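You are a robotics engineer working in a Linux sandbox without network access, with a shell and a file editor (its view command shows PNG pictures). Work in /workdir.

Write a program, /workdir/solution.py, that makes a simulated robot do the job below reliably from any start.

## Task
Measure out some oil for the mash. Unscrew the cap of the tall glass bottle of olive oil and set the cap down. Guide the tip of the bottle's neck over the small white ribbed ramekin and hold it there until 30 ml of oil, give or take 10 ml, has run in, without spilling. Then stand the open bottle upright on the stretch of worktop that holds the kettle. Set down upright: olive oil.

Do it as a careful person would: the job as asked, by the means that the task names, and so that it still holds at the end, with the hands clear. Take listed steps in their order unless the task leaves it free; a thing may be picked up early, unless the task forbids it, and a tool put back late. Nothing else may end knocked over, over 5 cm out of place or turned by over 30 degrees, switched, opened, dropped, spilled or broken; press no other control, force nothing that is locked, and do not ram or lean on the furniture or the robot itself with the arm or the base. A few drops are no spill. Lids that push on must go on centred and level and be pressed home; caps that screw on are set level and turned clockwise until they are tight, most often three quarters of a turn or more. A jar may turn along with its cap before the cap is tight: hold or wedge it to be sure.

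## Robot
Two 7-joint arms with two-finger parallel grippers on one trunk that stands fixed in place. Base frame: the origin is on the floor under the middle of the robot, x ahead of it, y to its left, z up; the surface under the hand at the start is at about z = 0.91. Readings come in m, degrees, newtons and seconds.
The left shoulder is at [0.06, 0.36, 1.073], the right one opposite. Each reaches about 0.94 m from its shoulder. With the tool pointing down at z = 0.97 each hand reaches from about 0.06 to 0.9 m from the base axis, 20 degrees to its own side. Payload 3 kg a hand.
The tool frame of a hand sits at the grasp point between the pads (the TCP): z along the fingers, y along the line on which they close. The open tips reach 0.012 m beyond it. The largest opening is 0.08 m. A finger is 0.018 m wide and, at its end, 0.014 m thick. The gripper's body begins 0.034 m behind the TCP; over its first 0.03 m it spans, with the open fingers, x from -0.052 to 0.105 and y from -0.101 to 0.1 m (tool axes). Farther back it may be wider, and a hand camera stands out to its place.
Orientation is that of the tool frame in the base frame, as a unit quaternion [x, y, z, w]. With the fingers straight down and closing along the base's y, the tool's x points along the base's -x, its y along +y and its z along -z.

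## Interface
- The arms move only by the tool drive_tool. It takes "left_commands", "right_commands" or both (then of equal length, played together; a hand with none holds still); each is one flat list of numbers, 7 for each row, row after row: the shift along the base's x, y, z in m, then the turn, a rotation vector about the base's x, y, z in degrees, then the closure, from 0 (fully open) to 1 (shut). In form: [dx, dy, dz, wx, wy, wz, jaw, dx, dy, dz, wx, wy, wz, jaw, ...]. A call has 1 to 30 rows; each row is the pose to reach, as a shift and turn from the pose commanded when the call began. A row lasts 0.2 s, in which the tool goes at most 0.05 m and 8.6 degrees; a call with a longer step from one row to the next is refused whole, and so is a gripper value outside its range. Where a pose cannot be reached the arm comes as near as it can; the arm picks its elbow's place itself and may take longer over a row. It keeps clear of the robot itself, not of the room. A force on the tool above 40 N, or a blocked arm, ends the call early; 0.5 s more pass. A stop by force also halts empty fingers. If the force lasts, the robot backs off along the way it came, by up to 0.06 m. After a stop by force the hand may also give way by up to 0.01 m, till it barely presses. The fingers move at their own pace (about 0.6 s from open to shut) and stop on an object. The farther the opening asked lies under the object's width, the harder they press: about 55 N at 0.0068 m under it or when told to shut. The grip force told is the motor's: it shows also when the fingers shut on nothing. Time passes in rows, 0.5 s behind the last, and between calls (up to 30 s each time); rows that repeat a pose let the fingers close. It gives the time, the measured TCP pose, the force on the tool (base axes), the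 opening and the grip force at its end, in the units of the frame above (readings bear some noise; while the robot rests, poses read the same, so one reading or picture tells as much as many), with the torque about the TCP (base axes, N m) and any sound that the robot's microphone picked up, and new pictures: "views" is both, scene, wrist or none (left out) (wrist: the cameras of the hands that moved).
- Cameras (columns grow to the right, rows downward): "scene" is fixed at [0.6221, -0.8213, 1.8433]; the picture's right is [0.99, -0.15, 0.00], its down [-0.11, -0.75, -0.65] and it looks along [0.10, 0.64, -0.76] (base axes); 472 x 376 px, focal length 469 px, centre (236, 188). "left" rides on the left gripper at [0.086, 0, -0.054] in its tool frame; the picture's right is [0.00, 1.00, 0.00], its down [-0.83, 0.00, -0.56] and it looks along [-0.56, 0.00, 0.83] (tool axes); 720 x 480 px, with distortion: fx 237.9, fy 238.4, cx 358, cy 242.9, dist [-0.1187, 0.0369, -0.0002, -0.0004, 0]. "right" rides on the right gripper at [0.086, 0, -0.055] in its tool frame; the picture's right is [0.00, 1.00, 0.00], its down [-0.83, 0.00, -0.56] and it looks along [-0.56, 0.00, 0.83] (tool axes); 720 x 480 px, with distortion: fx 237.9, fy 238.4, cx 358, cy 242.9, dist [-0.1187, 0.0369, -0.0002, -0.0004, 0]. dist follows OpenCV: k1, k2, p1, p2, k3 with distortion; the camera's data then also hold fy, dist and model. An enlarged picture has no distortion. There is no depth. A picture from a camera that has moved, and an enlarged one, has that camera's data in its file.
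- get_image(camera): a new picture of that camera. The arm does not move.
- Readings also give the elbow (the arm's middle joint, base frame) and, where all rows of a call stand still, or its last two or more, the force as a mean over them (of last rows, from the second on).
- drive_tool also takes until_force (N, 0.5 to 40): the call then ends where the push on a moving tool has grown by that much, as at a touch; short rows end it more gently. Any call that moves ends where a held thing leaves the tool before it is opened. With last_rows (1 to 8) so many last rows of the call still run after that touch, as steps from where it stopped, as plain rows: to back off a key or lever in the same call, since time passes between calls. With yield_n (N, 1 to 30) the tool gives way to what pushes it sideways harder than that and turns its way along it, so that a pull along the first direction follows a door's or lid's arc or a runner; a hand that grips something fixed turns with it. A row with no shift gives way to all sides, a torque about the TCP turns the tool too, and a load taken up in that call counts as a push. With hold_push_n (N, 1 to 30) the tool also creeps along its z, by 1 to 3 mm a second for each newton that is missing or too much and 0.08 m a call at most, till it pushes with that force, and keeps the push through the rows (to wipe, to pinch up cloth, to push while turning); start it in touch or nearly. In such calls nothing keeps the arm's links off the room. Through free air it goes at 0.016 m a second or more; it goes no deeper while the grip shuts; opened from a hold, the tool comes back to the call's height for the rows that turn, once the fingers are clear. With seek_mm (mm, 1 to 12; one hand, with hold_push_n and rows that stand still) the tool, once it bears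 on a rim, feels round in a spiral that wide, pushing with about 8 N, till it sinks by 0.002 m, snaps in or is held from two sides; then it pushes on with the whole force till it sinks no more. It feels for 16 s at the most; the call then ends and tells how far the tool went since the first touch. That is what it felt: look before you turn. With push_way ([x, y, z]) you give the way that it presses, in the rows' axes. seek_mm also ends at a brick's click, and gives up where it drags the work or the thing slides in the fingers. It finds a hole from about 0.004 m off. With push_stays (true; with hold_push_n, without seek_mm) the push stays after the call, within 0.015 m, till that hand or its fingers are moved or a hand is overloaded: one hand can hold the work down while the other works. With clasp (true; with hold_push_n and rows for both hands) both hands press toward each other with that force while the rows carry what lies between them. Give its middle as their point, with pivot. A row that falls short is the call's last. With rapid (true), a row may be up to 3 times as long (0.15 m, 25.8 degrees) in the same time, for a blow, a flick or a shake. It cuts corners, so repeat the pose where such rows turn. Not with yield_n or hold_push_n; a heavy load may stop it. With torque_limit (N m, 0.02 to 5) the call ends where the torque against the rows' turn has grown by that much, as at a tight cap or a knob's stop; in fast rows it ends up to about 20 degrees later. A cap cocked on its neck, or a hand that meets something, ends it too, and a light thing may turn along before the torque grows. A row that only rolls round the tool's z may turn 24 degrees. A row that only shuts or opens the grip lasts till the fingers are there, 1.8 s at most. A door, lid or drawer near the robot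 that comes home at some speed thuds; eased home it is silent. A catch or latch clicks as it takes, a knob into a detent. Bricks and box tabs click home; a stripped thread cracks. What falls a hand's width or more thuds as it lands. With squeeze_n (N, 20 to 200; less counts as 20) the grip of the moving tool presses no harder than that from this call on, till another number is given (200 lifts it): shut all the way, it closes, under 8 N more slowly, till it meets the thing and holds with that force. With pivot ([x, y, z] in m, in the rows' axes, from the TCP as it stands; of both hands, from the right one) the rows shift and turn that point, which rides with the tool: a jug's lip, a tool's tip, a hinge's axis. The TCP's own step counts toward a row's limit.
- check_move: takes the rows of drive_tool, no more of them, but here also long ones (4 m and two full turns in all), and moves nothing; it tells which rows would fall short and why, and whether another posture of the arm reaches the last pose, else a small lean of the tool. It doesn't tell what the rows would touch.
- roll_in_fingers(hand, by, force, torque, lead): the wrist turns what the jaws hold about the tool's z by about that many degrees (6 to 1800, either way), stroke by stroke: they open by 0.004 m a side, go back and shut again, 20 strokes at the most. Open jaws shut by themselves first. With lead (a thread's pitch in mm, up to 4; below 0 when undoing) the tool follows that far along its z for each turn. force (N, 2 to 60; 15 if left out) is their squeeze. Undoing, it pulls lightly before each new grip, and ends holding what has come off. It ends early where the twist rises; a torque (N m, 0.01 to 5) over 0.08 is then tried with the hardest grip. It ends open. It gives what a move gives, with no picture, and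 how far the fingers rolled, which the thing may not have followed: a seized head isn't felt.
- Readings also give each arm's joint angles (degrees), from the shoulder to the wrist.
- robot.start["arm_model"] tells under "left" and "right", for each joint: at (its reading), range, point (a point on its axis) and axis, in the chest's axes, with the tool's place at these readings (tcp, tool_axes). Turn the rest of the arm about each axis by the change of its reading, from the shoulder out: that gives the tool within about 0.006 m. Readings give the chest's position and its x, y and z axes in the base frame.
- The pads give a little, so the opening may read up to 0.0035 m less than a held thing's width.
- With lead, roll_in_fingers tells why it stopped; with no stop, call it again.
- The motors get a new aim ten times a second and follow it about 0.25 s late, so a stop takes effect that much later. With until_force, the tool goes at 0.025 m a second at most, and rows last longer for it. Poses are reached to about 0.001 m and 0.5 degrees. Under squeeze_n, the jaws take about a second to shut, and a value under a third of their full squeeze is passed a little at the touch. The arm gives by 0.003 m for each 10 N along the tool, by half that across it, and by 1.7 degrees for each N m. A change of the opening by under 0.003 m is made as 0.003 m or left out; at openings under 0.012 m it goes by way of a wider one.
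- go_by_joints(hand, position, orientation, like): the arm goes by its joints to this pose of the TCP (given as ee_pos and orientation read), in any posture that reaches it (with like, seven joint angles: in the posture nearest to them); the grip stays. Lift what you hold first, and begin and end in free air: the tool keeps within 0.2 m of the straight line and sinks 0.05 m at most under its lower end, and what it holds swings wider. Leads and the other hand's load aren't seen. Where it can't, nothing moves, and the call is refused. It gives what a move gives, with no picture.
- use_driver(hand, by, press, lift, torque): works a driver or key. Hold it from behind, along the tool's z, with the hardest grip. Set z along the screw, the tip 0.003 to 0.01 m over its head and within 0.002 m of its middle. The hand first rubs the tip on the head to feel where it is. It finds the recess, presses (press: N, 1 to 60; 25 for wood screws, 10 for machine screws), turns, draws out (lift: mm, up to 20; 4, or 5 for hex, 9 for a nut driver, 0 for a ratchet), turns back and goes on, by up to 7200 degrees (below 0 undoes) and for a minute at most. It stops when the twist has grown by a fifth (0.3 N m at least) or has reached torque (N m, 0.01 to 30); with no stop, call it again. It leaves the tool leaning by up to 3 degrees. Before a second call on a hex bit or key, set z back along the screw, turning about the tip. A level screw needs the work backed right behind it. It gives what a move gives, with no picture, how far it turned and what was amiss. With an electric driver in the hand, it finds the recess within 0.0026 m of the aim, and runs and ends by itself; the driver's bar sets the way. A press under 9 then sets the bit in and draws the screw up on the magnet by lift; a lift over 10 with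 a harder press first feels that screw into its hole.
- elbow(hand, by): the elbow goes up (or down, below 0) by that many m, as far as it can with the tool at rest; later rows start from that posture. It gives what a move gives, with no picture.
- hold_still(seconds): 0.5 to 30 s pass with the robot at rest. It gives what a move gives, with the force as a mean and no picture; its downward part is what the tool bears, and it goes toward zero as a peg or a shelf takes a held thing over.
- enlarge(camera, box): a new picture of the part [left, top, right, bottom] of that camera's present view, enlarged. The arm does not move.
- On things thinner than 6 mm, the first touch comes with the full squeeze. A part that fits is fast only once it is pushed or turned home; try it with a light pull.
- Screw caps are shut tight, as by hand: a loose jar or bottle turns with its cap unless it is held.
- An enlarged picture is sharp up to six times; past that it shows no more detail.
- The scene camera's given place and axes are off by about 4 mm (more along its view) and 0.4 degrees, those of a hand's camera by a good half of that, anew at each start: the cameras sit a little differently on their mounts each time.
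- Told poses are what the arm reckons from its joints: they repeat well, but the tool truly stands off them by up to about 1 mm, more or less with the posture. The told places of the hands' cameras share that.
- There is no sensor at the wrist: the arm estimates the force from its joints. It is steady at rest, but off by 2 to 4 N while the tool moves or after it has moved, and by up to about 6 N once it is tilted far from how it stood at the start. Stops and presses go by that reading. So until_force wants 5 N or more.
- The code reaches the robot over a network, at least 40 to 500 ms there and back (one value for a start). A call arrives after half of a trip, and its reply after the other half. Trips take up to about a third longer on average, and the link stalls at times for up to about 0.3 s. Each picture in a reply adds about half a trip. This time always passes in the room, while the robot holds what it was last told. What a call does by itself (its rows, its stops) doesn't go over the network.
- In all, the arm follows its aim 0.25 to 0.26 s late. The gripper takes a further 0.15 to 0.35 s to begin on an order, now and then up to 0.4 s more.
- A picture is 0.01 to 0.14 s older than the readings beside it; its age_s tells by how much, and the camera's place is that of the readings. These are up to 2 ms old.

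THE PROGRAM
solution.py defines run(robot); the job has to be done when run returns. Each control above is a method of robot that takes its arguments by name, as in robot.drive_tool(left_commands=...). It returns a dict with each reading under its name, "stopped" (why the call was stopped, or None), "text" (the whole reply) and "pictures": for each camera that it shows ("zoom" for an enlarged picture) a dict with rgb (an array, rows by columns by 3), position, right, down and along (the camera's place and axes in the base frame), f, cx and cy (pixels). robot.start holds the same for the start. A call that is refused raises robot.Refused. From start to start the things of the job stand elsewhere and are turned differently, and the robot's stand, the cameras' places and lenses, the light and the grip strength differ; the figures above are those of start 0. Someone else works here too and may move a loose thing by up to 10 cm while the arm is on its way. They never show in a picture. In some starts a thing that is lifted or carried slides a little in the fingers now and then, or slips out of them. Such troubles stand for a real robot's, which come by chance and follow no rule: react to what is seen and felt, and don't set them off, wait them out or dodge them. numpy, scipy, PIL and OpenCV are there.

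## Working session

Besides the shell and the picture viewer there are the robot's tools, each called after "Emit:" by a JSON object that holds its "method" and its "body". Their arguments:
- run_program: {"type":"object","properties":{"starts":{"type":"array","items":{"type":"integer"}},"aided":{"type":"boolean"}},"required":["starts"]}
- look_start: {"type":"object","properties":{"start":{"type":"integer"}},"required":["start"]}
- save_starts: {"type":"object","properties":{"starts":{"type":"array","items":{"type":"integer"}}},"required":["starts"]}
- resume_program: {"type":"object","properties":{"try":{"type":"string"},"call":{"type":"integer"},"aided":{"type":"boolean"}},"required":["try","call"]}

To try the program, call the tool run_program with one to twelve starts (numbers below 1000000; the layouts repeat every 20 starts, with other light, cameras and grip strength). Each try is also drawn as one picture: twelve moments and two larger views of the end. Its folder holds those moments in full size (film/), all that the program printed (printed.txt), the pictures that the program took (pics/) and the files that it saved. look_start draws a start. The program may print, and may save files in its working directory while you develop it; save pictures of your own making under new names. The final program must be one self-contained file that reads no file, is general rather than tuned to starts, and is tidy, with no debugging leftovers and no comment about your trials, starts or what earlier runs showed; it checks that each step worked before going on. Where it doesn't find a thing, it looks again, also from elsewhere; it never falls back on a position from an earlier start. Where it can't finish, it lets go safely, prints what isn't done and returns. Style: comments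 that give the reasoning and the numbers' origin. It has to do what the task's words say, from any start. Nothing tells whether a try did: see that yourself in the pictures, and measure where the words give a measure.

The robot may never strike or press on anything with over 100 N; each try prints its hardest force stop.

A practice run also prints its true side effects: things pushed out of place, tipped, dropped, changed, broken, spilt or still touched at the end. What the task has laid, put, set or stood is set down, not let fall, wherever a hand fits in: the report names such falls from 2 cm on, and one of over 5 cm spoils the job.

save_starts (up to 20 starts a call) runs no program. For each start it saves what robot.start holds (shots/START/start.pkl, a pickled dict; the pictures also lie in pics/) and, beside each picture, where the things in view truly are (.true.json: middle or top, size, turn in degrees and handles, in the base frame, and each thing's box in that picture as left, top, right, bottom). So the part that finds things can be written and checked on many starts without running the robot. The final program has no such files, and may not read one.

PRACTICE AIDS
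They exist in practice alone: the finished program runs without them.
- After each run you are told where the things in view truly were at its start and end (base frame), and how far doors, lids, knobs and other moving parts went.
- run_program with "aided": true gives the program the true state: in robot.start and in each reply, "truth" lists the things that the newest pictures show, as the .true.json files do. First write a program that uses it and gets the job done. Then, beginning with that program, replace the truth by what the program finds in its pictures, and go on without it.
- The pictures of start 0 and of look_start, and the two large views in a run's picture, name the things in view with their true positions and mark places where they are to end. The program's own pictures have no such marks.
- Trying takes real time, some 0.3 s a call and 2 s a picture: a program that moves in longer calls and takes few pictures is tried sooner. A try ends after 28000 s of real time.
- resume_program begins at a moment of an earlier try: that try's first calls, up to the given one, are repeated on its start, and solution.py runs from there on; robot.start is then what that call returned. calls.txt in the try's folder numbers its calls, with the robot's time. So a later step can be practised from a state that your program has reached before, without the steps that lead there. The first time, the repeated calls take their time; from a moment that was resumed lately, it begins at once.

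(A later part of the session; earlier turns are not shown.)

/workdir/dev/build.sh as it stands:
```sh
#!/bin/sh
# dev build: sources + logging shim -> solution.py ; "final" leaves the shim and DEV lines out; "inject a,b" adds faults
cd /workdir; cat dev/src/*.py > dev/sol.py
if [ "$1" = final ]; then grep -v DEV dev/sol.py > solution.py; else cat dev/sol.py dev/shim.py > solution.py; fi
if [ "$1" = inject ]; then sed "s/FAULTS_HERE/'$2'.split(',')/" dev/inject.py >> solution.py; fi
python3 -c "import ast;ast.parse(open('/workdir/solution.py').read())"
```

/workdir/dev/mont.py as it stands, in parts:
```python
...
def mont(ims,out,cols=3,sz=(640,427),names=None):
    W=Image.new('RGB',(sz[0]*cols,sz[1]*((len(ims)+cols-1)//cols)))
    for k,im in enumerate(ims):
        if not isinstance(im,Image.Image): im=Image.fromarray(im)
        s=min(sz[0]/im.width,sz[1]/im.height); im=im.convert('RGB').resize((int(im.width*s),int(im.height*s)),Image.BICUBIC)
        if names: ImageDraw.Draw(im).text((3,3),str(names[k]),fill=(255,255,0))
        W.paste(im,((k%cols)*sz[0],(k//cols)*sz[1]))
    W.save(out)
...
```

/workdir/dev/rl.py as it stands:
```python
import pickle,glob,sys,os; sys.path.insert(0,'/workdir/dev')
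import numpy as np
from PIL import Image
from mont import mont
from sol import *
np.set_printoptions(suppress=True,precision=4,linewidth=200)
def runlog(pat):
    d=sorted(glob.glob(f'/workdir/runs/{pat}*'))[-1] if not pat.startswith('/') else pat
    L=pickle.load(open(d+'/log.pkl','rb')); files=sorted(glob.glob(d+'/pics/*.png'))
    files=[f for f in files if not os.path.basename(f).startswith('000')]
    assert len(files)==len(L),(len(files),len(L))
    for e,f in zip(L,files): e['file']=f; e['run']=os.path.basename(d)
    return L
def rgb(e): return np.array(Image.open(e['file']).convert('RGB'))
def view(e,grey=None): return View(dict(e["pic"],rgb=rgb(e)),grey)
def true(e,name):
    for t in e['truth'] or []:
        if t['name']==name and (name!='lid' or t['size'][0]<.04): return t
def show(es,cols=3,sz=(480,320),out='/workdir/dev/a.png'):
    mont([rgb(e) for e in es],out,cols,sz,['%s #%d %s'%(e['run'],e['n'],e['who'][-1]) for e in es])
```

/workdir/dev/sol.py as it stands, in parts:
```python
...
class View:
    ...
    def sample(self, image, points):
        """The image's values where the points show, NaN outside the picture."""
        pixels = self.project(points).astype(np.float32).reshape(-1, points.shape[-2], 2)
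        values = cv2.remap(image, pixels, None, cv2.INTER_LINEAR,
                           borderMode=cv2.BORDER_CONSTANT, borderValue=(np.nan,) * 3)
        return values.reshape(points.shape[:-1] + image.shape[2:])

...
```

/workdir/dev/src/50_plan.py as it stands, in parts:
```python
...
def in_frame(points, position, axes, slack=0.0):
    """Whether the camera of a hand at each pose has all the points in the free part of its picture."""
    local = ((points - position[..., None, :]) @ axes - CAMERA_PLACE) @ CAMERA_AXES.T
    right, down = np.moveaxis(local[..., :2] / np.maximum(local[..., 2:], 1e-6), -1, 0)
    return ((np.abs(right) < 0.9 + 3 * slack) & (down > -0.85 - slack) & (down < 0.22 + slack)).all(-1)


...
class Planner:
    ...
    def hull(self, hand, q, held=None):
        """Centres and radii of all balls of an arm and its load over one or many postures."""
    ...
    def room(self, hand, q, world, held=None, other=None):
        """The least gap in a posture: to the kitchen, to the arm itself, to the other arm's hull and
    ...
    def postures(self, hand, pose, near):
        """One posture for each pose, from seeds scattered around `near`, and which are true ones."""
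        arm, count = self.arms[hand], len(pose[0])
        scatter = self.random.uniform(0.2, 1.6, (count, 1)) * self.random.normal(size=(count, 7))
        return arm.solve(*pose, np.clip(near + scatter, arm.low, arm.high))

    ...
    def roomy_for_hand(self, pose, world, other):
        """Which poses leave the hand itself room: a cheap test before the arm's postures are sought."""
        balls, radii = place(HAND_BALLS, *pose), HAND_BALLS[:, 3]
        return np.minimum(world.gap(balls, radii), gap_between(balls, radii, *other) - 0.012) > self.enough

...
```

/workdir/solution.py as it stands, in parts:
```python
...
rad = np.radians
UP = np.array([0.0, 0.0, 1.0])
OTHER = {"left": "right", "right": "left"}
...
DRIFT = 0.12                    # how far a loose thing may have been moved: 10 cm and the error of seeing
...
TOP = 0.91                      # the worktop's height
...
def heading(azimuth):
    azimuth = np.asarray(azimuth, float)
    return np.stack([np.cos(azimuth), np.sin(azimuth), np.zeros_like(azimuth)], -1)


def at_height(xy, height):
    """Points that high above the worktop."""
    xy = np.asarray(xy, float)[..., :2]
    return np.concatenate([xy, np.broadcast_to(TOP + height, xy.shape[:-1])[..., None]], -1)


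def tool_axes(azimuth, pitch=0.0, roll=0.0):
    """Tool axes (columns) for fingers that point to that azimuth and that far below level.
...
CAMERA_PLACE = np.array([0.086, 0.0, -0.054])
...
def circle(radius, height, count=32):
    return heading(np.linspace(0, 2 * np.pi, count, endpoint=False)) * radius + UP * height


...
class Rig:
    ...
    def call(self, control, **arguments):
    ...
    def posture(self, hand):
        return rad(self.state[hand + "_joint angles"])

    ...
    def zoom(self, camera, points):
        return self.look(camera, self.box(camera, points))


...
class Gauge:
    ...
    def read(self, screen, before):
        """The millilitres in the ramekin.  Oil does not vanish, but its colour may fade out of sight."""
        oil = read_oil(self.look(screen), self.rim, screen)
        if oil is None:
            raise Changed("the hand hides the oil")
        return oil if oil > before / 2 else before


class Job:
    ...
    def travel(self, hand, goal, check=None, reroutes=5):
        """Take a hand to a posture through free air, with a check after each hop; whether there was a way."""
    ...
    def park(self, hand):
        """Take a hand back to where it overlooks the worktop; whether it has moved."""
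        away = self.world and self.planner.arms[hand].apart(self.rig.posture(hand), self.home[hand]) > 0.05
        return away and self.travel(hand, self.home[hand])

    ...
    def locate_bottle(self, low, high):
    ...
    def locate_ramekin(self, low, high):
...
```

```bash
cd /workdir/dev && grep -n "def viewpoint" -A48 src/50_plan.py; grep -n "def zoom" -B22 -A14 src/60_rig.py; grep -n "class View" -A60 src/40_vision.py | head -90; cat mont.py
```

```text
310:    def viewpoint(self, hand, points, world, other, screen, near, distances, elevations, sides=(-np.pi, np.pi)):
311-        """A posture from which the hand's camera sees the points, or None.
312-
313-        The camera looks at their middle from within the ranges of distance, elevation and azimuth,
314-        with nothing of the kitchen or of the hull `screen` in between.
315-        """
316-        count, middle, draw = 4000, points.mean(0), self.random.uniform
317-        sight = tool_axes(draw(*sides, count), draw(*elevations, count), draw(-np.pi, np.pi, count))
318-        camera = middle - sight[..., 2] * draw(*distances, (count, 1))
319-        # The points go in the upper middle of the picture: fingers and palm fill its lower third.
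320-        off_centre = Rotation.from_rotvec(draw([-0.5, -0.5, 0], [0.05, 0.5, 0], (count, 3))).as_matrix()
321-        axes = sight @ off_centre @ CAMERA_AXES
322-        position = camera - axes @ CAMERA_PLACE
323-        keep = in_frame(points, position, axes) & (axes[:, 2, 2] < -0.15)
324-        keep[keep] = self.roomy_for_hand((position[keep], axes[keep]), world, other)
325-        keep[keep] = in_sight(points, camera[keep], world, screen)
326-        keep = np.nonzero(keep)[0][:500]
327-        if not len(keep):
328-            return None
329-        q, reached = self.postures(hand, (position[keep], axes[keep]), near)
330-        room = self.room(hand, q, world, None, other) - 0.006      # the other arm will move close by
331-        worth = self.worth(np.where(reached, room, -1), np.abs(q - near).sum(1))
332-        return q[worth.argmax()] if np.isfinite(worth.max()) else None
333-
334-    def watching(self, holder, pour, world, near):
335-        """A posture for the other hand that sees into the ramekin before and during the pour, or None."""
336-        bottle_axis = self.arms[holder].pose(pour.trail)[1][:, :, 0]
337-        moments = np.abs(bottle_axis[:, 2]) < np.cos(rad(72))
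338-        moments[0] = True
339-        rim = at_height(world.ramekin, 0) + circle(RAMEKIN_RADIUS, RAMEKIN_HEIGHT + 0.005, 8)
340-        # From ahead of the mouth or from its side, so that the neck does not cover the oil; steeply
341-        # enough to see the foot of the far wall over the near rim, and no steeper, which shortens it.
342-        facing = np.arctan2(-bottle_axis[-1, 1], -bottle_axis[-1, 0])
343-        return self.viewpoint(OTHER[holder], rim, world, self.hull(holder, pour.trail, pour.hold.balls),
344-                              self.hull(holder, pour.trail[moments], pour.hold.balls[:-1]), near, (0.2, 0.4),
345-                              rad([42, 56]), facing + rad([-115, 115]))
346-
347-    # ---- The job as a whole.  `now` holds both arms' postures. ----
348-
349-    def watched_pour(self, holder, hold, world, now):
350-        """A Pour from the present grip and the other hand's posture for watching it, or None."""
351-        for _, pour in self.pours(holder, now[holder][None], hold, world, 4):
352-            post = self.watching(holder, pour, world, now[OTHER[holder]])
353-            if post is not None:
354-                return pour, post
355-        return None
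356-
357-    def grip_for_job(self, world, now, capped):
358-        """A Move to grip the bottle's body where it stands such that all later steps are possible."""
90-        """Where the points would show in a picture taken now."""
91-        if camera != "scene":
92-            (position, axes), (first_position, first_axes) = self.pose(camera), self.first_poses[camera]
93-            points = (points - position) @ axes @ first_axes.T + first_position
94-        return self.first_views[camera].project(points)
95-
96-    def frames(self, camera, points):
97-        if camera != "scene":
98-            return in_frame(points, *self.pose(camera), slack=0.15)
99-        pixels = self.pixels(camera, points)
100-        return ((pixels > 0) & (pixels < self.first_views[camera].size)).all()
101-
102-    def box(self, camera, points):
103-        size, pixels = self.first_views[camera].size, self.pixels(camera, points)
104-        low = np.clip(pixels.min(0), 0, size - 41)
105-        return np.concatenate([low, np.clip(pixels.max(0), low + 40, size - 1)]).astype(int).tolist()
106-
107-    def look(self, camera, box=None):
108-        if box is None:
109-            return View(self.call("get_image", camera=camera)["pictures"][camera], self.greys.get(camera))
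110-        return View(self.call("enlarge", camera=camera, box=box)["pictures"]["zoom"], self.greys.get(camera))
111-
112:    def zoom(self, camera, points):
113-        return self.look(camera, self.box(camera, points))
18:class View:
19-    """One picture with its camera.  Colours are kept as logarithms, so contrasts ignore exposure."""
20-
21-    def __init__(self, picture, grey=None):
22-        self.grey = grey        # the worktop's colour in this camera, which tells its colour cast
23-        self.origin = np.array(picture["position"])
24-        self.axes = np.array([picture["right"], picture["down"], picture["along"]])
25-        self.focal = np.array([picture["f"], picture.get("fy") or picture["f"]])
26-        self.centre = np.array([picture["cx"], picture["cy"]])
27-        self.distortion = picture.get("dist")
28-        self.rgb = picture["rgb"].astype(np.float32)
29-        self.size = np.array(self.rgb.shape[1::-1])
30-        self.log = np.log(cv2.GaussianBlur(self.rgb, (0, 0), 0.7) + 8)   # +8 calms the grain in the dark
31-        self.light = self.log.mean(2)
32-        # Lamps and shadows shift colours between blue and orange; glass and oil make them greener.
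33-        self.green = 1.5 * (self.log[..., 1] - self.light)
34-
35-    def project(self, points):
36-        local = (points - self.origin) @ self.axes.T
37-        flat = local[..., :2] / np.maximum(local[..., 2:], 1e-3)
38-        if self.distortion is not None:     # the tangential terms stay under half a pixel
39-            square = np.minimum((flat ** 2).sum(-1, keepdims=True), 9)
40-            flat = flat * (1 + self.distortion[0] * square + self.distortion[1] * square ** 2)
41-        return flat * self.focal + self.centre
42-
43-    def sample(self, image, points):
44-        """The image's values where the points show, NaN outside the picture."""
45-        pixels = self.project(points).astype(np.float32).reshape(-1, points.shape[-2], 2)
46-        values = cv2.remap(image, pixels, None, cv2.INTER_LINEAR,
47-                           borderMode=cv2.BORDER_CONSTANT, borderValue=(np.nan,) * 3)
48-        return values.reshape(points.shape[:-1] + image.shape[2:])
49-
50-    def pixels_per_metre(self, point):
51-        return self.focal[0] / max((point - self.origin) @ self.axes[2], 0.02)
52-
53-    def blurred(self, image, point, metres):
54-        """The image smoothed over that length at the distance of the point."""
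55-        return cv2.GaussianBlur(image, (0, 0), max(0.3, metres * self.pixels_per_metre(point)))
56-
57-
58-def circle(radius, height, count=32):
59-    return heading(np.linspace(0, 2 * np.pi, count, endpoint=False)) * radius + UP * height
60-
61-
62-def grid(low, high, step):
63-    ranges = [np.arange(a, b + s / 2, s) for a, b, s in np.broadcast(low, high, step)]
64-    return np.stack(np.meshgrid(*ranges), -1).reshape(-1, len(ranges))
65-
66-
67-def in_parts(score, guesses, size=4000):
68-    """The scores of many guesses, in parts of that size to spare memory."""
69-    return np.concatenate([score(guesses[first:first + size]) for first in range(0, len(guesses), size)])
70-
71-
72-def best_place(score, low, high, step):
73-    """The place in a rectangle that scores highest, to a quarter of the step, and its score."""
74-    for _ in range(2):
75-        places = grid(low, high, step)
76-        scores = in_parts(score, places)
77-        best = places[scores.argmax()]
78-        low, high, step = best - step, best + step, step / 4
import sys
from PIL import Image,ImageDraw
def mont(ims,out,cols=3,sz=(640,427),names=None):
    W=Image.new('RGB',(sz[0]*cols,sz[1]*((len(ims)+cols-1)//cols)))
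    for k,im in enumerate(ims):
        if not isinstance(im,Image.Image): im=Image.fromarray(im)
        s=min(sz[0]/im.width,sz[1]/im.height); im=im.convert('RGB').resize((int(im.width*s),int(im.height*s)),Image.BICUBIC)
        if names: ImageDraw.Draw(im).text((3,3),str(names[k]),fill=(255,255,0))
        W.paste(im,((k%cols)*sz[0],(k//cols)*sz[1]))
    W.save(out)
if __name__=='__main__':
    fs=sys.argv[1:]
    mont([Image.open(f) for f in fs],'/workdir/dev/a.png',names=[f.split('/')[-1] for f in fs])
```

```bash
cd /workdir/dev && grep -n "def solve\|def postures\|def reach\|def follow\|def route\|def room\|def clear\|def hull\|def play\|def find\|def gap" -A3 src/20_arm.py src/30_world.py src/50_plan.py | head -90; grep -n "CAMERA_PLACE\|CAMERA_" src/*.py | head
```

```text
src/20_arm.py:85:    def room_in_joints(self, q):
src/20_arm.py-86-        return np.minimum(q - self.low, self.high - q).min(-1)
src/20_arm.py-87-
src/20_arm.py-88-    def step(self, q, position, axes, damping):
--
src/20_arm.py:99:    def solve(self, position, axes, seeds):
src/20_arm.py-100-        """Postures at the poses, one from each seed, and which of them got there."""
src/20_arm.py-101-        q, edge = seeds, rad(12)
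src/20_arm.py-102-        for _ in range(40):
--
src/20_arm.py:107:    def follow(self, q, poses):
src/20_arm.py-108-        """Postures along tool poses as drive_tool will take them, and which can keep to the way."""
src/20_arm.py-109-        trail, good = [], np.ones(q.shape[:-1], bool)
src/20_arm.py-110-        for position, axes in poses:
--
src/30_world.py:72:    def gap(self, balls, radii, worktop=True):
src/30_world.py-73-        return (self.distance(balls, worktop) - radii).min(-1)
src/30_world.py-74-
src/30_world.py-75-    def inside_stretch(self, xy):
--
src/50_plan.py:124:    def find(self, search, *arguments, least=0.005):
src/50_plan.py-125-        """What a search finds.  It draws at random, so it is repeated, in the end with less room."""
src/50_plan.py-126-        for self.enough in [room for room in (ENOUGH_ROOM,) * 3 + (0.011, 0.008, 0.005, 0.0) if room >= least]:
src/50_plan.py-127-            found = search(*arguments)
--
src/50_plan.py:135:    def hull(self, hand, q, held=None):
src/50_plan.py-136-        """Centres and radii of all balls of an arm and its load over one or many postures."""
src/50_plan.py-137-        arm, q = self.arms[hand], np.atleast_2d(q)
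src/50_plan.py-138-        balls, radii = arm.balls(q), arm.RADII
--
src/50_plan.py:146:    def room(self, hand, q, world, held=None, other=None):
src/50_plan.py-147-        """The least gap in a posture: to the kitchen, to the arm itself, to the other arm's hull and
src/50_plan.py-148-        to the joints' ends, where 14 degrees count as 20 mm."""
src/50_plan.py-149-        arm = self.arms[hand]
--
src/50_plan.py:164:    def play(self, hand, q, poses, world, held=None, other=None):
src/50_plan.py-165-        """Postures along straight tool motion and the least room on it (below zero if it fails)."""
src/50_plan.py-166-        trail, good = self.arms[hand].follow(q, poses)
src/50_plan.py-167-        return trail, np.where(good, self.room(hand, trail, world, held, other).min(0), -1)
--
src/50_plan.py:169:    def postures(self, hand, pose, near):
src/50_plan.py-170-        """One posture for each pose, from seeds scattered around `near`, and which are true ones."""
src/50_plan.py-171-        arm, count = self.arms[hand], len(pose[0])
src/50_plan.py-172-        scatter = self.random.uniform(0.2, 1.6, (count, 1)) * self.random.normal(size=(count, 7))
--
src/50_plan.py:285:    def roomy_for_hand(self, pose, world, other):
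src/50_plan.py-286-        """Which poses leave the hand itself room: a cheap test before the arm's postures are sought."""
src/50_plan.py-287-        balls, radii = place(HAND_BALLS, *pose), HAND_BALLS[:, 3]
src/50_plan.py-288-        return np.minimum(world.gap(balls, radii), gap_between(balls, radii, *other) - 0.012) > self.enough
--
src/50_plan.py:410:    def route(self, hand, start, goal, world, held, other):
src/50_plan.py-411-        """Postures that lead from start to goal on straight lines in joint space, or None.
src/50_plan.py-412-
src/50_plan.py-413-        Two trees of random postures grow from the ends until a clear line joins them.
--
src/50_plan.py:419:        def clear(a, b, margin):
src/50_plan.py-420-            count = 2 + int(np.abs(b - a).max() / rad(3.5))
src/50_plan.py-421-            good = np.ones(len(a), bool)
src/50_plan.py-422-            for share in np.array_split(self.random.permutation(np.linspace(0, 1, count)), 1 + count // 8):
src/20_arm.py:17:CAMERA_PLACE = np.array([0.086, 0.0, -0.054])
src/20_arm.py:18:CAMERA_AXES = np.array([[0.0, 1.0, 0.0], [-0.83, 0.0, -0.56], [-0.56, 0.0, 0.83]])   # right, down, along
src/50_plan.py:83:    local = ((points - position[..., None, :]) @ axes - CAMERA_PLACE) @ CAMERA_AXES.T
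src/50_plan.py:321:        axes = sight @ off_centre @ CAMERA_AXES
src/50_plan.py:322:        position = camera - axes @ CAMERA_PLACE
src/60_rig.py:87:        return position + axes @ CAMERA_PLACE
src/70_job.py:212:            goal, turn = np.array([x, y, z]) - axes @ CAMERA_PLACE, turn_between(start_axes, axes)
```

```bash
cd /workdir/dev && cat > levelcheck.py <<'E'


# ======== development only: a level look at the bottle's oil before and after the job ========
def level_look(job, tag):
    import copy
    planner, rig, world = job.planner, job.rig, job.world
    keep_random = planner.random; planner.random = np.random.default_rng(5); draw = planner.random.uniform
    try:
        for spread in (12, 30, 60):
            for hand in ([job.level_hand] if getattr(job, 'level_hand', None) else []) + ['right', 'left']:
                n = 3000; other = job.hull(OTHER[hand]); near = rig.posture(hand); planner.enough = 0.008
                az = world.yaw + np.pi * planner.random.integers(0, 2, n) + rad(draw(-spread, spread, n))
                camera = at_height(world.bottle, 0) - heading(az) * draw(0.2, 0.34, (n, 1)) + UP * draw(0.055, 0.075, (n, 1))
                axes = tool_axes(az + rad(draw(-20, 20, n)), rad(draw(25, 50, n)), np.pi + rad(draw(-15, 15, n)))
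                position = camera - axes @ CAMERA_PLACE
                points = at_height(world.bottle, 0) + np.concatenate([circle(0.04, z, 6) for z in (0.03, 0.1)])
                keep = in_frame(points, position, axes)
                keep[keep] = planner.roomy_for_hand((position[keep], axes[keep]), world, other)
                for thing in (world.ramekin, world.tumbler):
                    if thing is not None:
                        way = world.bottle - camera[:, :2]; s = np.clip(((thing - camera[:, :2]) * way).sum(1) / (way ** 2).sum(1), 0, 1)
                        keep &= np.linalg.norm(camera[:, :2] + way * s[:, None] - thing, axis=1) > 0.06
                keep = np.nonzero(keep)[0][:500]
                if not len(keep): continue
                q, reached = planner.postures(hand, (position[keep], axes[keep]), near)
                worth = planner.worth(np.where(reached, planner.room(hand, q, world, None, other), -1), np.abs(q - near).sum(1))
                if np.isfinite(worth.max()) and job.travel(hand, q[worth.argmax()]):
                    rig.call('hold_still', seconds=3.0)
                    level_picture(rig, hand, world); job.level_hand = hand
                    print('LEVEL', tag, hand, spread); job.park(hand)
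                    return
        print('LEVEL', tag, 'no view')
    finally:
        planner.random = keep_random
def level_picture(rig, hand, world):
    rig.zoom(hand, at_height(world.bottle, 0) + np.concatenate([circle(0.05, z, 8) for z in (-0.005, 0.115)]))
_survey, _clear = Job.survey, Job.clear_away
def _survey2(self):
    _survey(self); level_look(self, 'before')
    self.locate_bottle(self.world.bottle - DRIFT, self.world.bottle + DRIFT)
    self.locate_ramekin(self.world.ramekin - DRIFT, self.world.ramekin + DRIFT)
def _clear2(self):
    _clear(self); self.locate_bottle(self.world.bottle - 0.05, self.world.bottle + 0.05); level_look(self, 'after')
Job.survey, Job.clear_away = _survey2, _clear2
E
cd /workdir && sh dev/build.sh && cat dev/levelcheck.py >> solution.py && python3 -c "import ast;ast.parse(open('solution.py').read())"; sed -n 75,100p dev/src/50_plan.py; sed -n 169,185p dev/src/50_plan.py
```

```text
    stays over the ramekin.  The hand sinks as the foot of the bottle swings up.
    """
    height = np.interp(np.abs(roll), rad([40, 80]), [hold.height + CARRY_LIFT, POUR_HEIGHT])
    return at_height(ramekin - stream_offset(hold, azimuth, roll), height), tool_axes(azimuth, 0, roll)


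def in_frame(points, position, axes, slack=0.0):
    """Whether the camera of a hand at each pose has all the points in the free part of its picture."""
    local = ((points - position[..., None, :]) @ axes - CAMERA_PLACE) @ CAMERA_AXES.T
    right, down = np.moveaxis(local[..., :2] / np.maximum(local[..., 2:], 1e-6), -1, 0)
    return ((np.abs(right) < 0.9 + 3 * slack) & (down > -0.85 - slack) & (down < 0.22 + slack)).all(-1)


def in_sight(points, cameras, world, screen):
    """Whether neither the kitchen nor the hull `screen` lies between each camera and the points."""
    lines = points + np.linspace(0.2, 0.85, 8)[:, None, None] * (cameras[:, None, None] - points)
    lines = lines.reshape(len(cameras), 8 * len(points), 3)
    thin = np.zeros(lines.shape[1])
    kitchen = replace(world, bottle=None, unsure=None)
    return (kitchen.gap(lines, thin) > 0) & (gap_between(lines, thin, *screen) > 0)


@dataclass
class Pour:
    """How the bottle gets from a grip to the ramekin, and the arm's postures on that way."""
    hold: Hold
    def postures(self, hand, pose, near):
        """One posture for each pose, from seeds scattered around `near`, and which are true ones."""
        arm, count = self.arms[hand], len(pose[0])
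        scatter = self.random.uniform(0.2, 1.6, (count, 1)) * self.random.normal(size=(count, 7))
        return arm.solve(*pose, np.clip(near + scatter, arm.low, arm.high))

    def worth(self, room, effort=0.0):
        """Room counts up to 30 mm; beyond that the smaller motion (in radians) decides."""
        return np.where(room >= self.enough, np.minimum(room, 0.03) - 0.002 * effort, -np.inf)

    @staticmethod
    def best_few(q, worth, count):
        """Indices of the best postures, leaving out those that are almost the same."""
        chosen = []
        for i in np.argsort(-worth):
            if np.isfinite(worth[i]) and len(chosen) < count and all(
                    np.abs(q[i] - q[j]).max() > rad(20) for j in chosen):
```

Emit:
{"method": "run_program", "body": {"starts": [38,73,53,47,50,55,43,41], "aided": true}}

```text
start 38: the program ran to its end; ended at 324 s after 273 calls; force stops 0; side effects: none; picture: runs/038_start38/film.png
truly, at the start (base frame, m): olive oil bottle middle [0.722, -0.193, 1.054], turned 47.0 degrees; ramekin middle [0.652, 0.066, 0.933], turned -42.0 degrees; right kitchen unit worktop top [0.788, -0.149, 0.91], turned -90.0 degrees; lid middle [0.722, -0.193, 1.191], turned 47.0 degrees
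truly, at the end (base frame, m): olive oil bottle middle [0.685, -0.084, 1.054], turned 13.0 degrees; ramekin middle [0.652, 0.066, 0.933], turned -42.0 degrees; right kitchen unit worktop top [0.788, -0.149, 0.91], turned -90.0 degrees
truly, parts that move: kettle switch turns from 0 (shut) to 14 (open) degrees: 0 at the start, 0 to 0 on the way, 0 at the end; kettle lid turns from 0 (shut) to 82 (open) degrees: -0 at the start, -0 to -0 on the way, -0 at the end; kitchen unit cupboard drawer slides from 0 (shut) to 475 (open) mm: 0 at the start, 0 to 0 on the way, 0 at the end; tap lever turns from 0 (shut) to 40 (open) degrees: -0 at the start, -0 to -0 on the way, -0 at the end; tap spout turns from 0 (shut) to 60 (open) degrees: 0 at the start, 0 to 0 on the way, 0 at the end
LEVEL before right 12
Planning anew: the bottle now stands where there is room to work.
LEVEL after right 30
Done: 29 ml of oil are in the ramekin, and the open bottle stands on the worktop.

start 73: the program ran to its end; ended at 368 s after 301 calls; force stops 0; side effects: none; picture: runs/038_start73/film.png
truly, at the start (base frame, m): olive oil bottle middle [0.768, -0.089, 1.054], turned -115.0 degrees; ramekin middle [0.658, -0.119, 0.933], turned -104.0 degrees; right kitchen unit worktop top [0.788, -0.199, 0.91], turned -90.0 degrees; lid middle [0.768, -0.089, 1.191], turned -115.0 degrees; kettle lid middle [0.898, -0.276, 1.125], turned to -0.0 degrees (shut 0.0, open 82.0)
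truly, at the end (base frame, m): olive oil bottle middle [0.539, -0.009, 1.054], turned -132.0 degrees; ramekin middle [0.658, -0.119, 0.933], turned -104.0 degrees; right kitchen unit worktop top [0.788, -0.199, 0.91], turned -90.0 degrees
truly, parts that move: kettle lid turns from 0 (shut) to 82 (open) degrees: -0 at the start, -0 to -0 on the way, -0 at the end; kettle switch turns from 0 (shut) to 14 (open) degrees: 0 at the start, 0 to 0 on the way, 0 at the end; kitchen unit cupboard drawer slides from 0 (shut) to 475 (open) mm: 0 at the start, 0 to 0 on the way, 0 at the end; tap spout turns from 0 (shut) to 60 (open) degrees: 0 at the start, 0 to 0 on the way, 0 at the end; microwave door turns from 0 (shut) to 100 (open) degrees: 0 at the start, 0 to 0 on the way, 0 at the end
LEVEL before right 12
Planning anew: the bottle now stands where there is room to work.
LEVEL after right 12
Done: 31 ml of oil are in the ramekin, and the open bottle stands on the worktop.

start 53: the program ran to its end; ended at 335 s after 310 calls; force stops 0; side effects: none; picture: runs/038_start53/film.png
truly, at the start (base frame, m): olive oil bottle middle [0.768, -0.089, 1.054], turned -115.0 degrees; ramekin middle [0.658, -0.119, 0.933], turned -104.0 degrees; right kitchen unit worktop top [0.788, -0.199, 0.91], turned -90.0 degrees; lid middle [0.768, -0.089, 1.191], turned -115.0 degrees; kettle lid middle [0.898, -0.276, 1.125], turned to -0.0 degrees (shut 0.0, open 82.0)
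truly, at the end (base frame, m): olive oil bottle middle [0.543, -0.016, 1.054], turned -132.0 degrees; ramekin middle [0.658, -0.119, 0.933], turned -104.0 degrees; right kitchen unit worktop top [0.788, -0.199, 0.91], turned -90.0 degrees
truly, parts that move: kettle lid turns from 0 (shut) to 82 (open) degrees: -0 at the start, -0 to -0 on the way, -0 at the end; kettle switch turns from 0 (shut) to 14 (open) degrees: 0 at the start, 0 to 0 on the way, 0 at the end; tap spout turns from 0 (shut) to 60 (open) degrees: 0 at the start, 0 to 0 on the way, 0 at the end; microwave door turns from 0 (shut) to 100 (open) degrees: 0 at the start, 0 to 0 on the way, 0 at the end
LEVEL before right 12
Planning anew: the bottle now stands where there is room to work.
LEVEL after right 12
Done: 28 ml of oil are in the ramekin, and the open bottle stands on the worktop.

start 47: the program ran to its end; ended at 298 s after 288 calls; force stops 0; side effects: none; picture: runs/038_start47/film.png
truly, at the start (base frame, m): olive oil bottle middle [0.664, -0.147, 1.054], turned 60.0 degrees; ramekin middle [0.532, -0.103, 0.933], turned -163.0 degrees; right kitchen unit worktop top [0.788, -0.149, 0.91], turned -90.0 degrees; lid middle [0.664, -0.147, 1.191], turned 60.0 degrees
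truly, at the end (base frame, m): olive oil bottle middle [0.682, -0.082, 1.054], turned 96.0 degrees; ramekin middle [0.532, -0.103, 0.933], turned -163.0 degrees; right kitchen unit worktop top [0.788, -0.149, 0.91], turned -90.0 degrees
truly, parts that move: right wall cupboard cupboard door turns from 0 (shut) to 94 (open) degrees: 0 at the start, 0 to 0 on the way, 0 at the end; kitchen unit cupboard drawer slides from 0 (shut) to 475 (open) mm: 0 at the start, 0 to 0 on the way, 0 at the end; kettle switch turns from 0 (shut) to 14 (open) degrees: 0 at the start, 0 to 0 on the way, 0 at the end; kettle lid turns from 0 (shut) to 82 (open) degrees: -0 at the start, -0 to -0 on the way, -0 at the end; microwave door turns from 0 (shut) to 100 (open) degrees: 0 at the start, 0 to 0 on the way, 0 at the end
LEVEL before right 30
Planning anew: the bottle now stands where there is room to work.
Planning anew: the right arm left its way: another posture.
LEVEL after right 30
Done: 30 ml of oil are in the ramekin, and the open bottle stands on the worktop.

start 50: the program ran to its end; ended at 235 s after 206 calls; force stops 0; side effects: none; picture: runs/038_start50/film.png
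truly, at the start (base frame, m): olive oil bottle middle [0.617, -0.077, 1.054], turned 162.0 degrees; ramekin middle [0.673, 0.059, 0.933], turned 178.0 degrees; right kitchen unit worktop top [0.788, -0.099, 0.91], turned -90.0 degrees; lid middle [0.617, -0.077, 1.191], turned 162.0 degrees
truly, at the end (base frame, m): olive oil bottle middle [0.642, -0.091, 1.054], turned 168.0 degrees; ramekin middle [0.673, 0.059, 0.933], turned 178.0 degrees; right kitchen unit worktop top [0.788, -0.099, 0.91], turned -90.0 degrees; tumbler middle [0.535, -0.3, 0.956], turned 180.0 degrees; kettle lid middle [0.899, -0.175, 1.125], turned to -0.0 degrees (shut 0.0, open 82.0)
truly, parts that move: kettle switch turns from 0 (shut) to 14 (open) degrees: 0 at the start, 0 to 0 on the way, 0 at the end; kettle lid turns from 0 (shut) to 82 (open) degrees: -0 at the start, -0 to -0 on the way, -0 at the end; microwave door turns from 0 (shut) to 100 (open) degrees: 0 at the start, 0 to 0 on the way, 0 at the end; microwave turntable turns from 0 (shut) to 90 (open) degrees: 0 at the start, 0 to 0 on the way, 0 at the end; right wall cupboard cupboard door turns from 0 (shut) to 94 (open) degrees: 0 at the start, 0 to 0 on the way, 0 at the end
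LEVEL before right 30
Traceback (most recent call last):
<run_path>.Changed: the right arm left its way: another posture

start 55: the program ran to its end; ended at 322 s after 227 calls; force stops 0; side effects: none; picture: runs/038_start55/film.png
truly, at the start (base frame, m): olive oil bottle middle [0.632, -0.059, 1.054], turned 86.0 degrees; ramekin middle [0.758, 0.042, 0.933], turned 174.0 degrees; right kitchen unit worktop top [0.788, -0.149, 0.91], turned -90.0 degrees; lid middle [0.632, -0.059, 1.191], turned 86.0 degrees; kettle lid middle [0.898, -0.226, 1.125], turned to -0.0 degrees (shut 0.0, open 82.0); tumbler middle [0.622, -0.35, 0.956], turned 180.0 degrees
truly, at the end (base frame, m): olive oil bottle middle [0.628, -0.032, 1.054], turned 120.0 degrees; ramekin middle [0.758, 0.042, 0.933], turned 174.0 degrees; right kitchen unit worktop top [0.788, -0.149, 0.91], turned -90.0 degrees
truly, parts that move: kettle lid turns from 0 (shut) to 82 (open) degrees: -0 at the start, -0 to -0 on the way, -0 at the end; kettle switch turns from 0 (shut) to 14 (open) degrees: 0 at the start, 0 to 0 on the way, 0 at the end; kitchen unit cupboard drawer slides from 0 (shut) to 475 (open) mm: 0 at the start, 0 to 0 on the way, 0 at the end; tap spout turns from 0 (shut) to 60 (open) degrees: 0 at the start, 0 to 0 on the way, 0 at the end; microwave door turns from 0 (shut) to 100 (open) degrees: 0 at the start, 0 to 0 on the way, 0 at the end
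LEVEL before right 12
LEVEL after right 12
Done: 30 ml of oil are in the ramekin, and the open bottle stands on the worktop.

start 43: the program ran to its end; ended at 324 s after 242 calls; force stops 0; side effects: none; picture: runs/038_start43/film.png
truly, at the start (base frame, m): olive oil bottle middle [0.579, 0.043, 1.054], turned 38.0 degrees; ramekin middle [0.754, -0.005, 0.933], turned -149.0 degrees; right kitchen unit worktop top [0.788, -0.149, 0.91], turned -90.0 degrees; lid middle [0.579, 0.043, 1.191], turned 38.0 degrees
truly, at the end (base frame, m): olive oil bottle middle [0.614, 0.041, 1.054], turned 71.0 degrees; ramekin middle [0.754, -0.005, 0.933], turned -149.0 degrees; right kitchen unit worktop top [0.788, -0.149, 0.91], turned -90.0 degrees
truly, parts that move: kettle lid turns from 0 (shut) to 82 (open) degrees: -0 at the start, -0 to -0 on the way, -0 at the end; kettle switch turns from 0 (shut) to 14 (open) degrees: 0 at the start, 0 to 0 on the way, 0 at the end
LEVEL before right 12
LEVEL after right 12
Done: 27 ml of oil are in the ramekin, and the open bottle stands on the worktop.

start 41: the program ran to its end; ended at 256 s after 224 calls; force stops 0; side effects: none; picture: runs/038_start41/film.png
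truly, at the start (base frame, m): olive oil bottle middle [0.605, -0.04, 1.054], turned -72.0 degrees; ramekin middle [0.696, -0.24, 0.933], turned -104.0 degrees; right kitchen unit worktop top [0.788, -0.199, 0.91], turned -90.0 degrees; lid middle [0.605, -0.04, 1.191], turned -72.0 degrees; kettle lid middle [0.899, -0.275, 1.125], turned to -0.0 degrees (shut 0.0, open 82.0)
truly, at the end (base frame, m): olive oil bottle middle [0.633, -0.099, 1.054], turned -66.0 degrees; ramekin middle [0.696, -0.24, 0.933], turned -104.0 degrees; right kitchen unit worktop top [0.788, -0.199, 0.91], turned -90.0 degrees
truly, parts that move: kettle lid turns from 0 (shut) to 82 (open) degrees: -0 at the start, -0 to -0 on the way, -0 at the end; kettle switch turns from 0 (shut) to 14 (open) degrees: 0 at the start, 0 to 0 on the way, 0 at the end; kitchen unit cupboard drawer slides from 0 (shut) to 475 (open) mm: 0 at the start, 0 to 0 on the way, 0 at the end; microwave door turns from 0 (shut) to 100 (open) degrees: 0 at the start, 0 to 0 on the way, 0 at the end
LEVEL before right 12
LEVEL after right 12
Done: 30 ml of oil are in the ramekin, and the open bottle stands on the worktop.
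```

```bash
cd /workdir && cp dev/final_v2.py solution.py && cmp solution.py dev/final_v2.py && echo restored; tail -22 runs/038_start50/log.txt | cut -c1-330; echo; grep -n "another posture" -B3 runs/038_start47/log.txt | cut -c1-330
cd dev && cat > lev4.py <<'E'
from rl import *
ims=[];lab=[]
for d in sorted(glob.glob('/workdir/runs/038*')):
    L=runlog(d); es=[e for e in L if 'level_picture' in e['who']]
    for e in es:
        t=true(e,'olive oil bottle'); v=view(e)
        print(d[-7:], t and t['centre'], t and t['yaw'], np.round(v.origin-[0,0,TOP],3), v.size, v.focal)
        ims.append(rgb(e)); lab.append(d[-7:]+' #%d'%e['n'])
mont(ims,'/workdir/dev/a.png',6,(300,360),lab)
E
python3 lev4.py
```

```text
restored
#204 231.1 level_look/travel/hop go_by r [0.464, -0.2853, 1.4973] F[0.8, -1.0, -0.2] gap 0.0800 q[34, -33, -13, 97, -10, 81, -12] dq 1.6
#205 232.9 level_look/travel/hop go_by r [0.4715, -0.3117, 1.4715] F[-3.4, -1.9, 2.6] gap 0.0800 q[65, -55, -34, 112, -17, 64, -34] dq 2.4
#206 235.2 level_look/travel/hop go_by r [0.5061, -0.1907, 1.3431] F[-3.3, -3.0, 0.7] gap 0.0800 q[58, -40, -40, 126, 39, 54, -101] dq 68.2
Traceback (most recent call last):
  File "solution.py", line 1992, in run
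    _real_run(proxy)
    ~~~~~~~~~^^^^^^^
  File "solution.py", line 1946, in run
    job.clear_away()
    ~~~~~~~~~~~~~~^^
  File "solution.py", line 2041, in _clear2
    _clear(self); self.locate_bottle(self.world.bottle - 0.05, self.world.bottle + 0.05); level_look(self, 'after')
                                                                                          ~~~~~~~~~~^^^^^^^^^^^^^^^
  File "solution.py", line 2025, in level_look
    if np.isfinite(worth.max()) and job.travel(hand, q[worth.argmax()]):
                                    ~~~~~~~~~~^^^^^^^^^^^^^^^^^^^^^^^^^
  File "solution.py", line 1437, in travel
    self.rig.hop(hand, arm, q)
    ~~~~~~~~~~~~^^^^^^^^^^^^^^
  File "solution.py", line 1241, in hop
    raise Changed(f"the {hand} arm left its way: {stopped or 'another posture'}")
<run_path>.Changed: the right arm left its way: another posture

202-#115 162.6 pour/travel/hop go_by r [0.6239, -0.1438, 1.2737] F[-0.6, 0.0, 1.2] gap 0.0799 q[-66, 48, 116, 108, -64, 69, -144] dq 0.8
203-#116 164.2 pour/travel/hop go_by r [0.4392, -0.1034, 1.3451] F[0.6, 0.1, -0.8] gap 0.0799 q[-85, 55, 147, 132, -71, 66, -150] dq 13.1
204-      TRUE olive oil bottle (0.62, -0.18, 1.054, 81.0, 0)
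205:Planning anew: the right arm left its way: another posture.
start38 [0.722, -0.193, 1.054] 47.0 [ 0.574 -0.016  0.066] [720 482] [611.6 611.6]
start38 [0.685, -0.084, 1.054] 13.0 [ 0.642 -0.298  0.072] [720 482] [616.9 616.9]
start41 [0.605, -0.04, 1.054] -72.0 [ 0.383 -0.165  0.068] [720 482] [804.1 804.1]
start41 [0.633, -0.099, 1.054] -66.0 [ 0.434 -0.246  0.074] [720 482] [768.8 768.8]
start43 [0.579, 0.043, 1.054] 38.0 [ 0.698 -0.195  0.066] [720 482] [831.7 831.7]
start43 [0.614, 0.041, 1.054] 71.0 [0.38  0.14  0.064] [720 482] [730. 730.]
start47 [0.664, -0.147, 1.054] 60.0 [0.527 0.059 0.072] [720 482] [656.8 656.8]
start47 [0.682, -0.082, 1.054] 96.0 [0.417 0.017 0.073] [720 482] [818.3 818.3]
start50 [0.617, -0.077, 1.054] 162.0 [ 0.44  -0.24   0.071] [720 482] [682.3 682.3]
start53 [0.768, -0.089, 1.054] -115.0 [0.585 0.021 0.068] [720 482] [601.6 601.6]
start53 [0.543, -0.016, 1.054] -132.0 [0.35  0.101 0.07 ] [720 482] [581.3 581.3]
start55 [0.632, -0.059, 1.054] 86.0 [ 0.408 -0.022  0.062] [720 482] [620.5 620.5]
start55 [0.628, -0.032, 1.054] 120.0 [ 0.459 -0.179  0.069] [720 482] [638. 638.]
start73 [0.768, -0.089, 1.054] -115.0 [0.56  0.042 0.071] [720 482] [767.7 767.7]
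start73 [0.539, -0.009, 1.054] -132.0 [0.386 0.154 0.07 ] [720 482] [558.5 558.5]
```

View /workdir/dev/a.png

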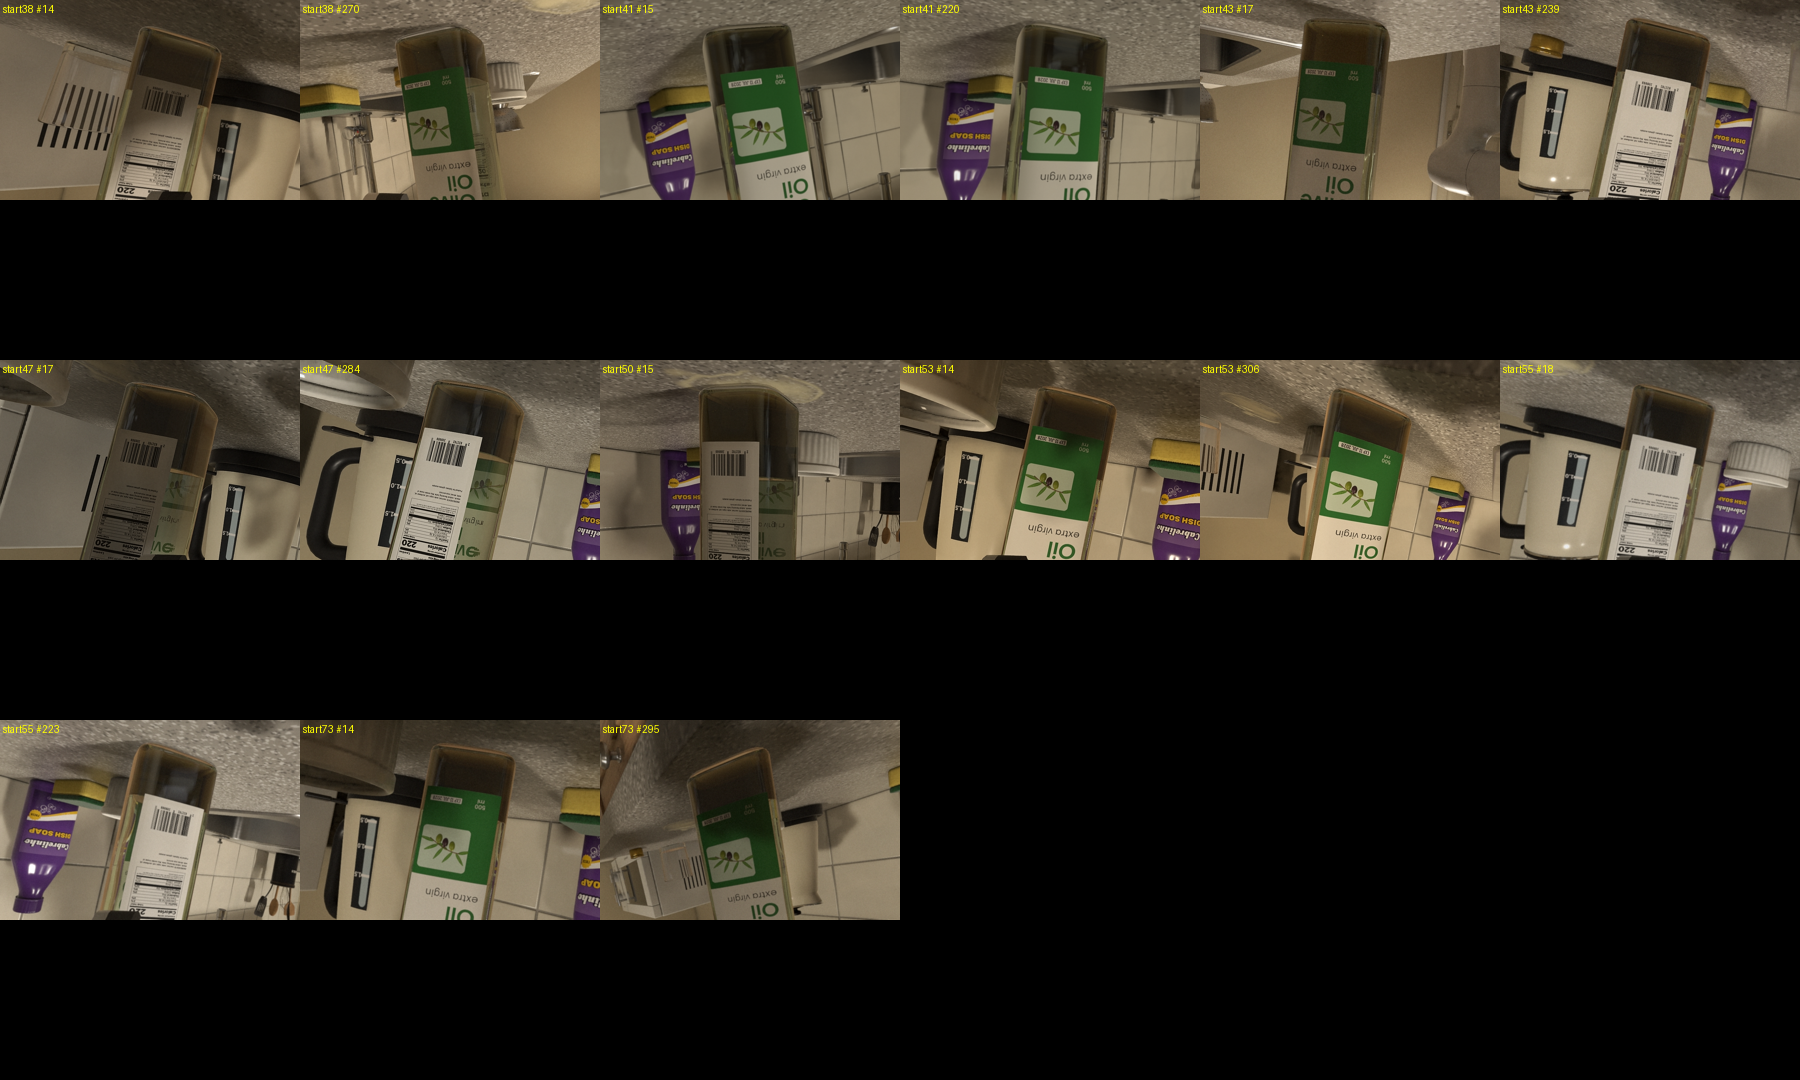

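```bash
cd /workdir/dev && cat > lev4.py <<'E'
from rl import *
import cv2,re
from PIL import ImageDraw
S=.0002; ims=[];lab=[]; store={}
for d in sorted(glob.glob('/workdir/runs/038*')):
    L=runlog(d); es=[e for e in L if 'level_picture' in e['who']]
    if len(es)<2: continue
    strips=[]
    for e in es:
        t=true(e,'olive oil bottle'); v=view(e); foot=at_height(t['centre'],0)
        n=heading(rad(t['yaw'])+np.array([1,3])*np.pi/2); k=(n@(v.origin-foot)).argmax(); n=n[k]; s=np.cross(UP,n)
        hs=np.arange(.08,.02,-S); us=np.arange(-.045,.045,S)
        P=foot+.031*n+hs[:,None,None]*UP+us[None,:,None]*s
        im=np.nan_to_num(v.sample(v.rgb,P)); strips.append(im)
        store[d[-2:],len(strips)-1]=(im,k,v.origin-foot,n)
    im=np.hstack([np.clip(255*(x/np.percentile(x,97))**.6,0,255) for x in strips]).astype(np.uint8)
    I=Image.fromarray(im); D=ImageDraw.Draw(I)
    for h in range(25,80,5):
        y=(.08-h/1000)/S
        for x in (0,444,888): D.line([x,y,x+12,y],fill=(255,0,0))
        D.text((14,y-5),str(h),fill=(255,255,0))
    ims.append(I); lab.append('        '+d[-7:]+' gauge '+re.findall(r'DEV oil ([\d.]+)',open(d+'/log.txt').read())[-1])
pickle.dump(store,open('/workdir/dev/lev4.pkl','wb'))
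mont(ims,'/workdir/dev/a.png',2,(900,302),lab)
E
python3 lev4.py
```

```text
(no output)
```

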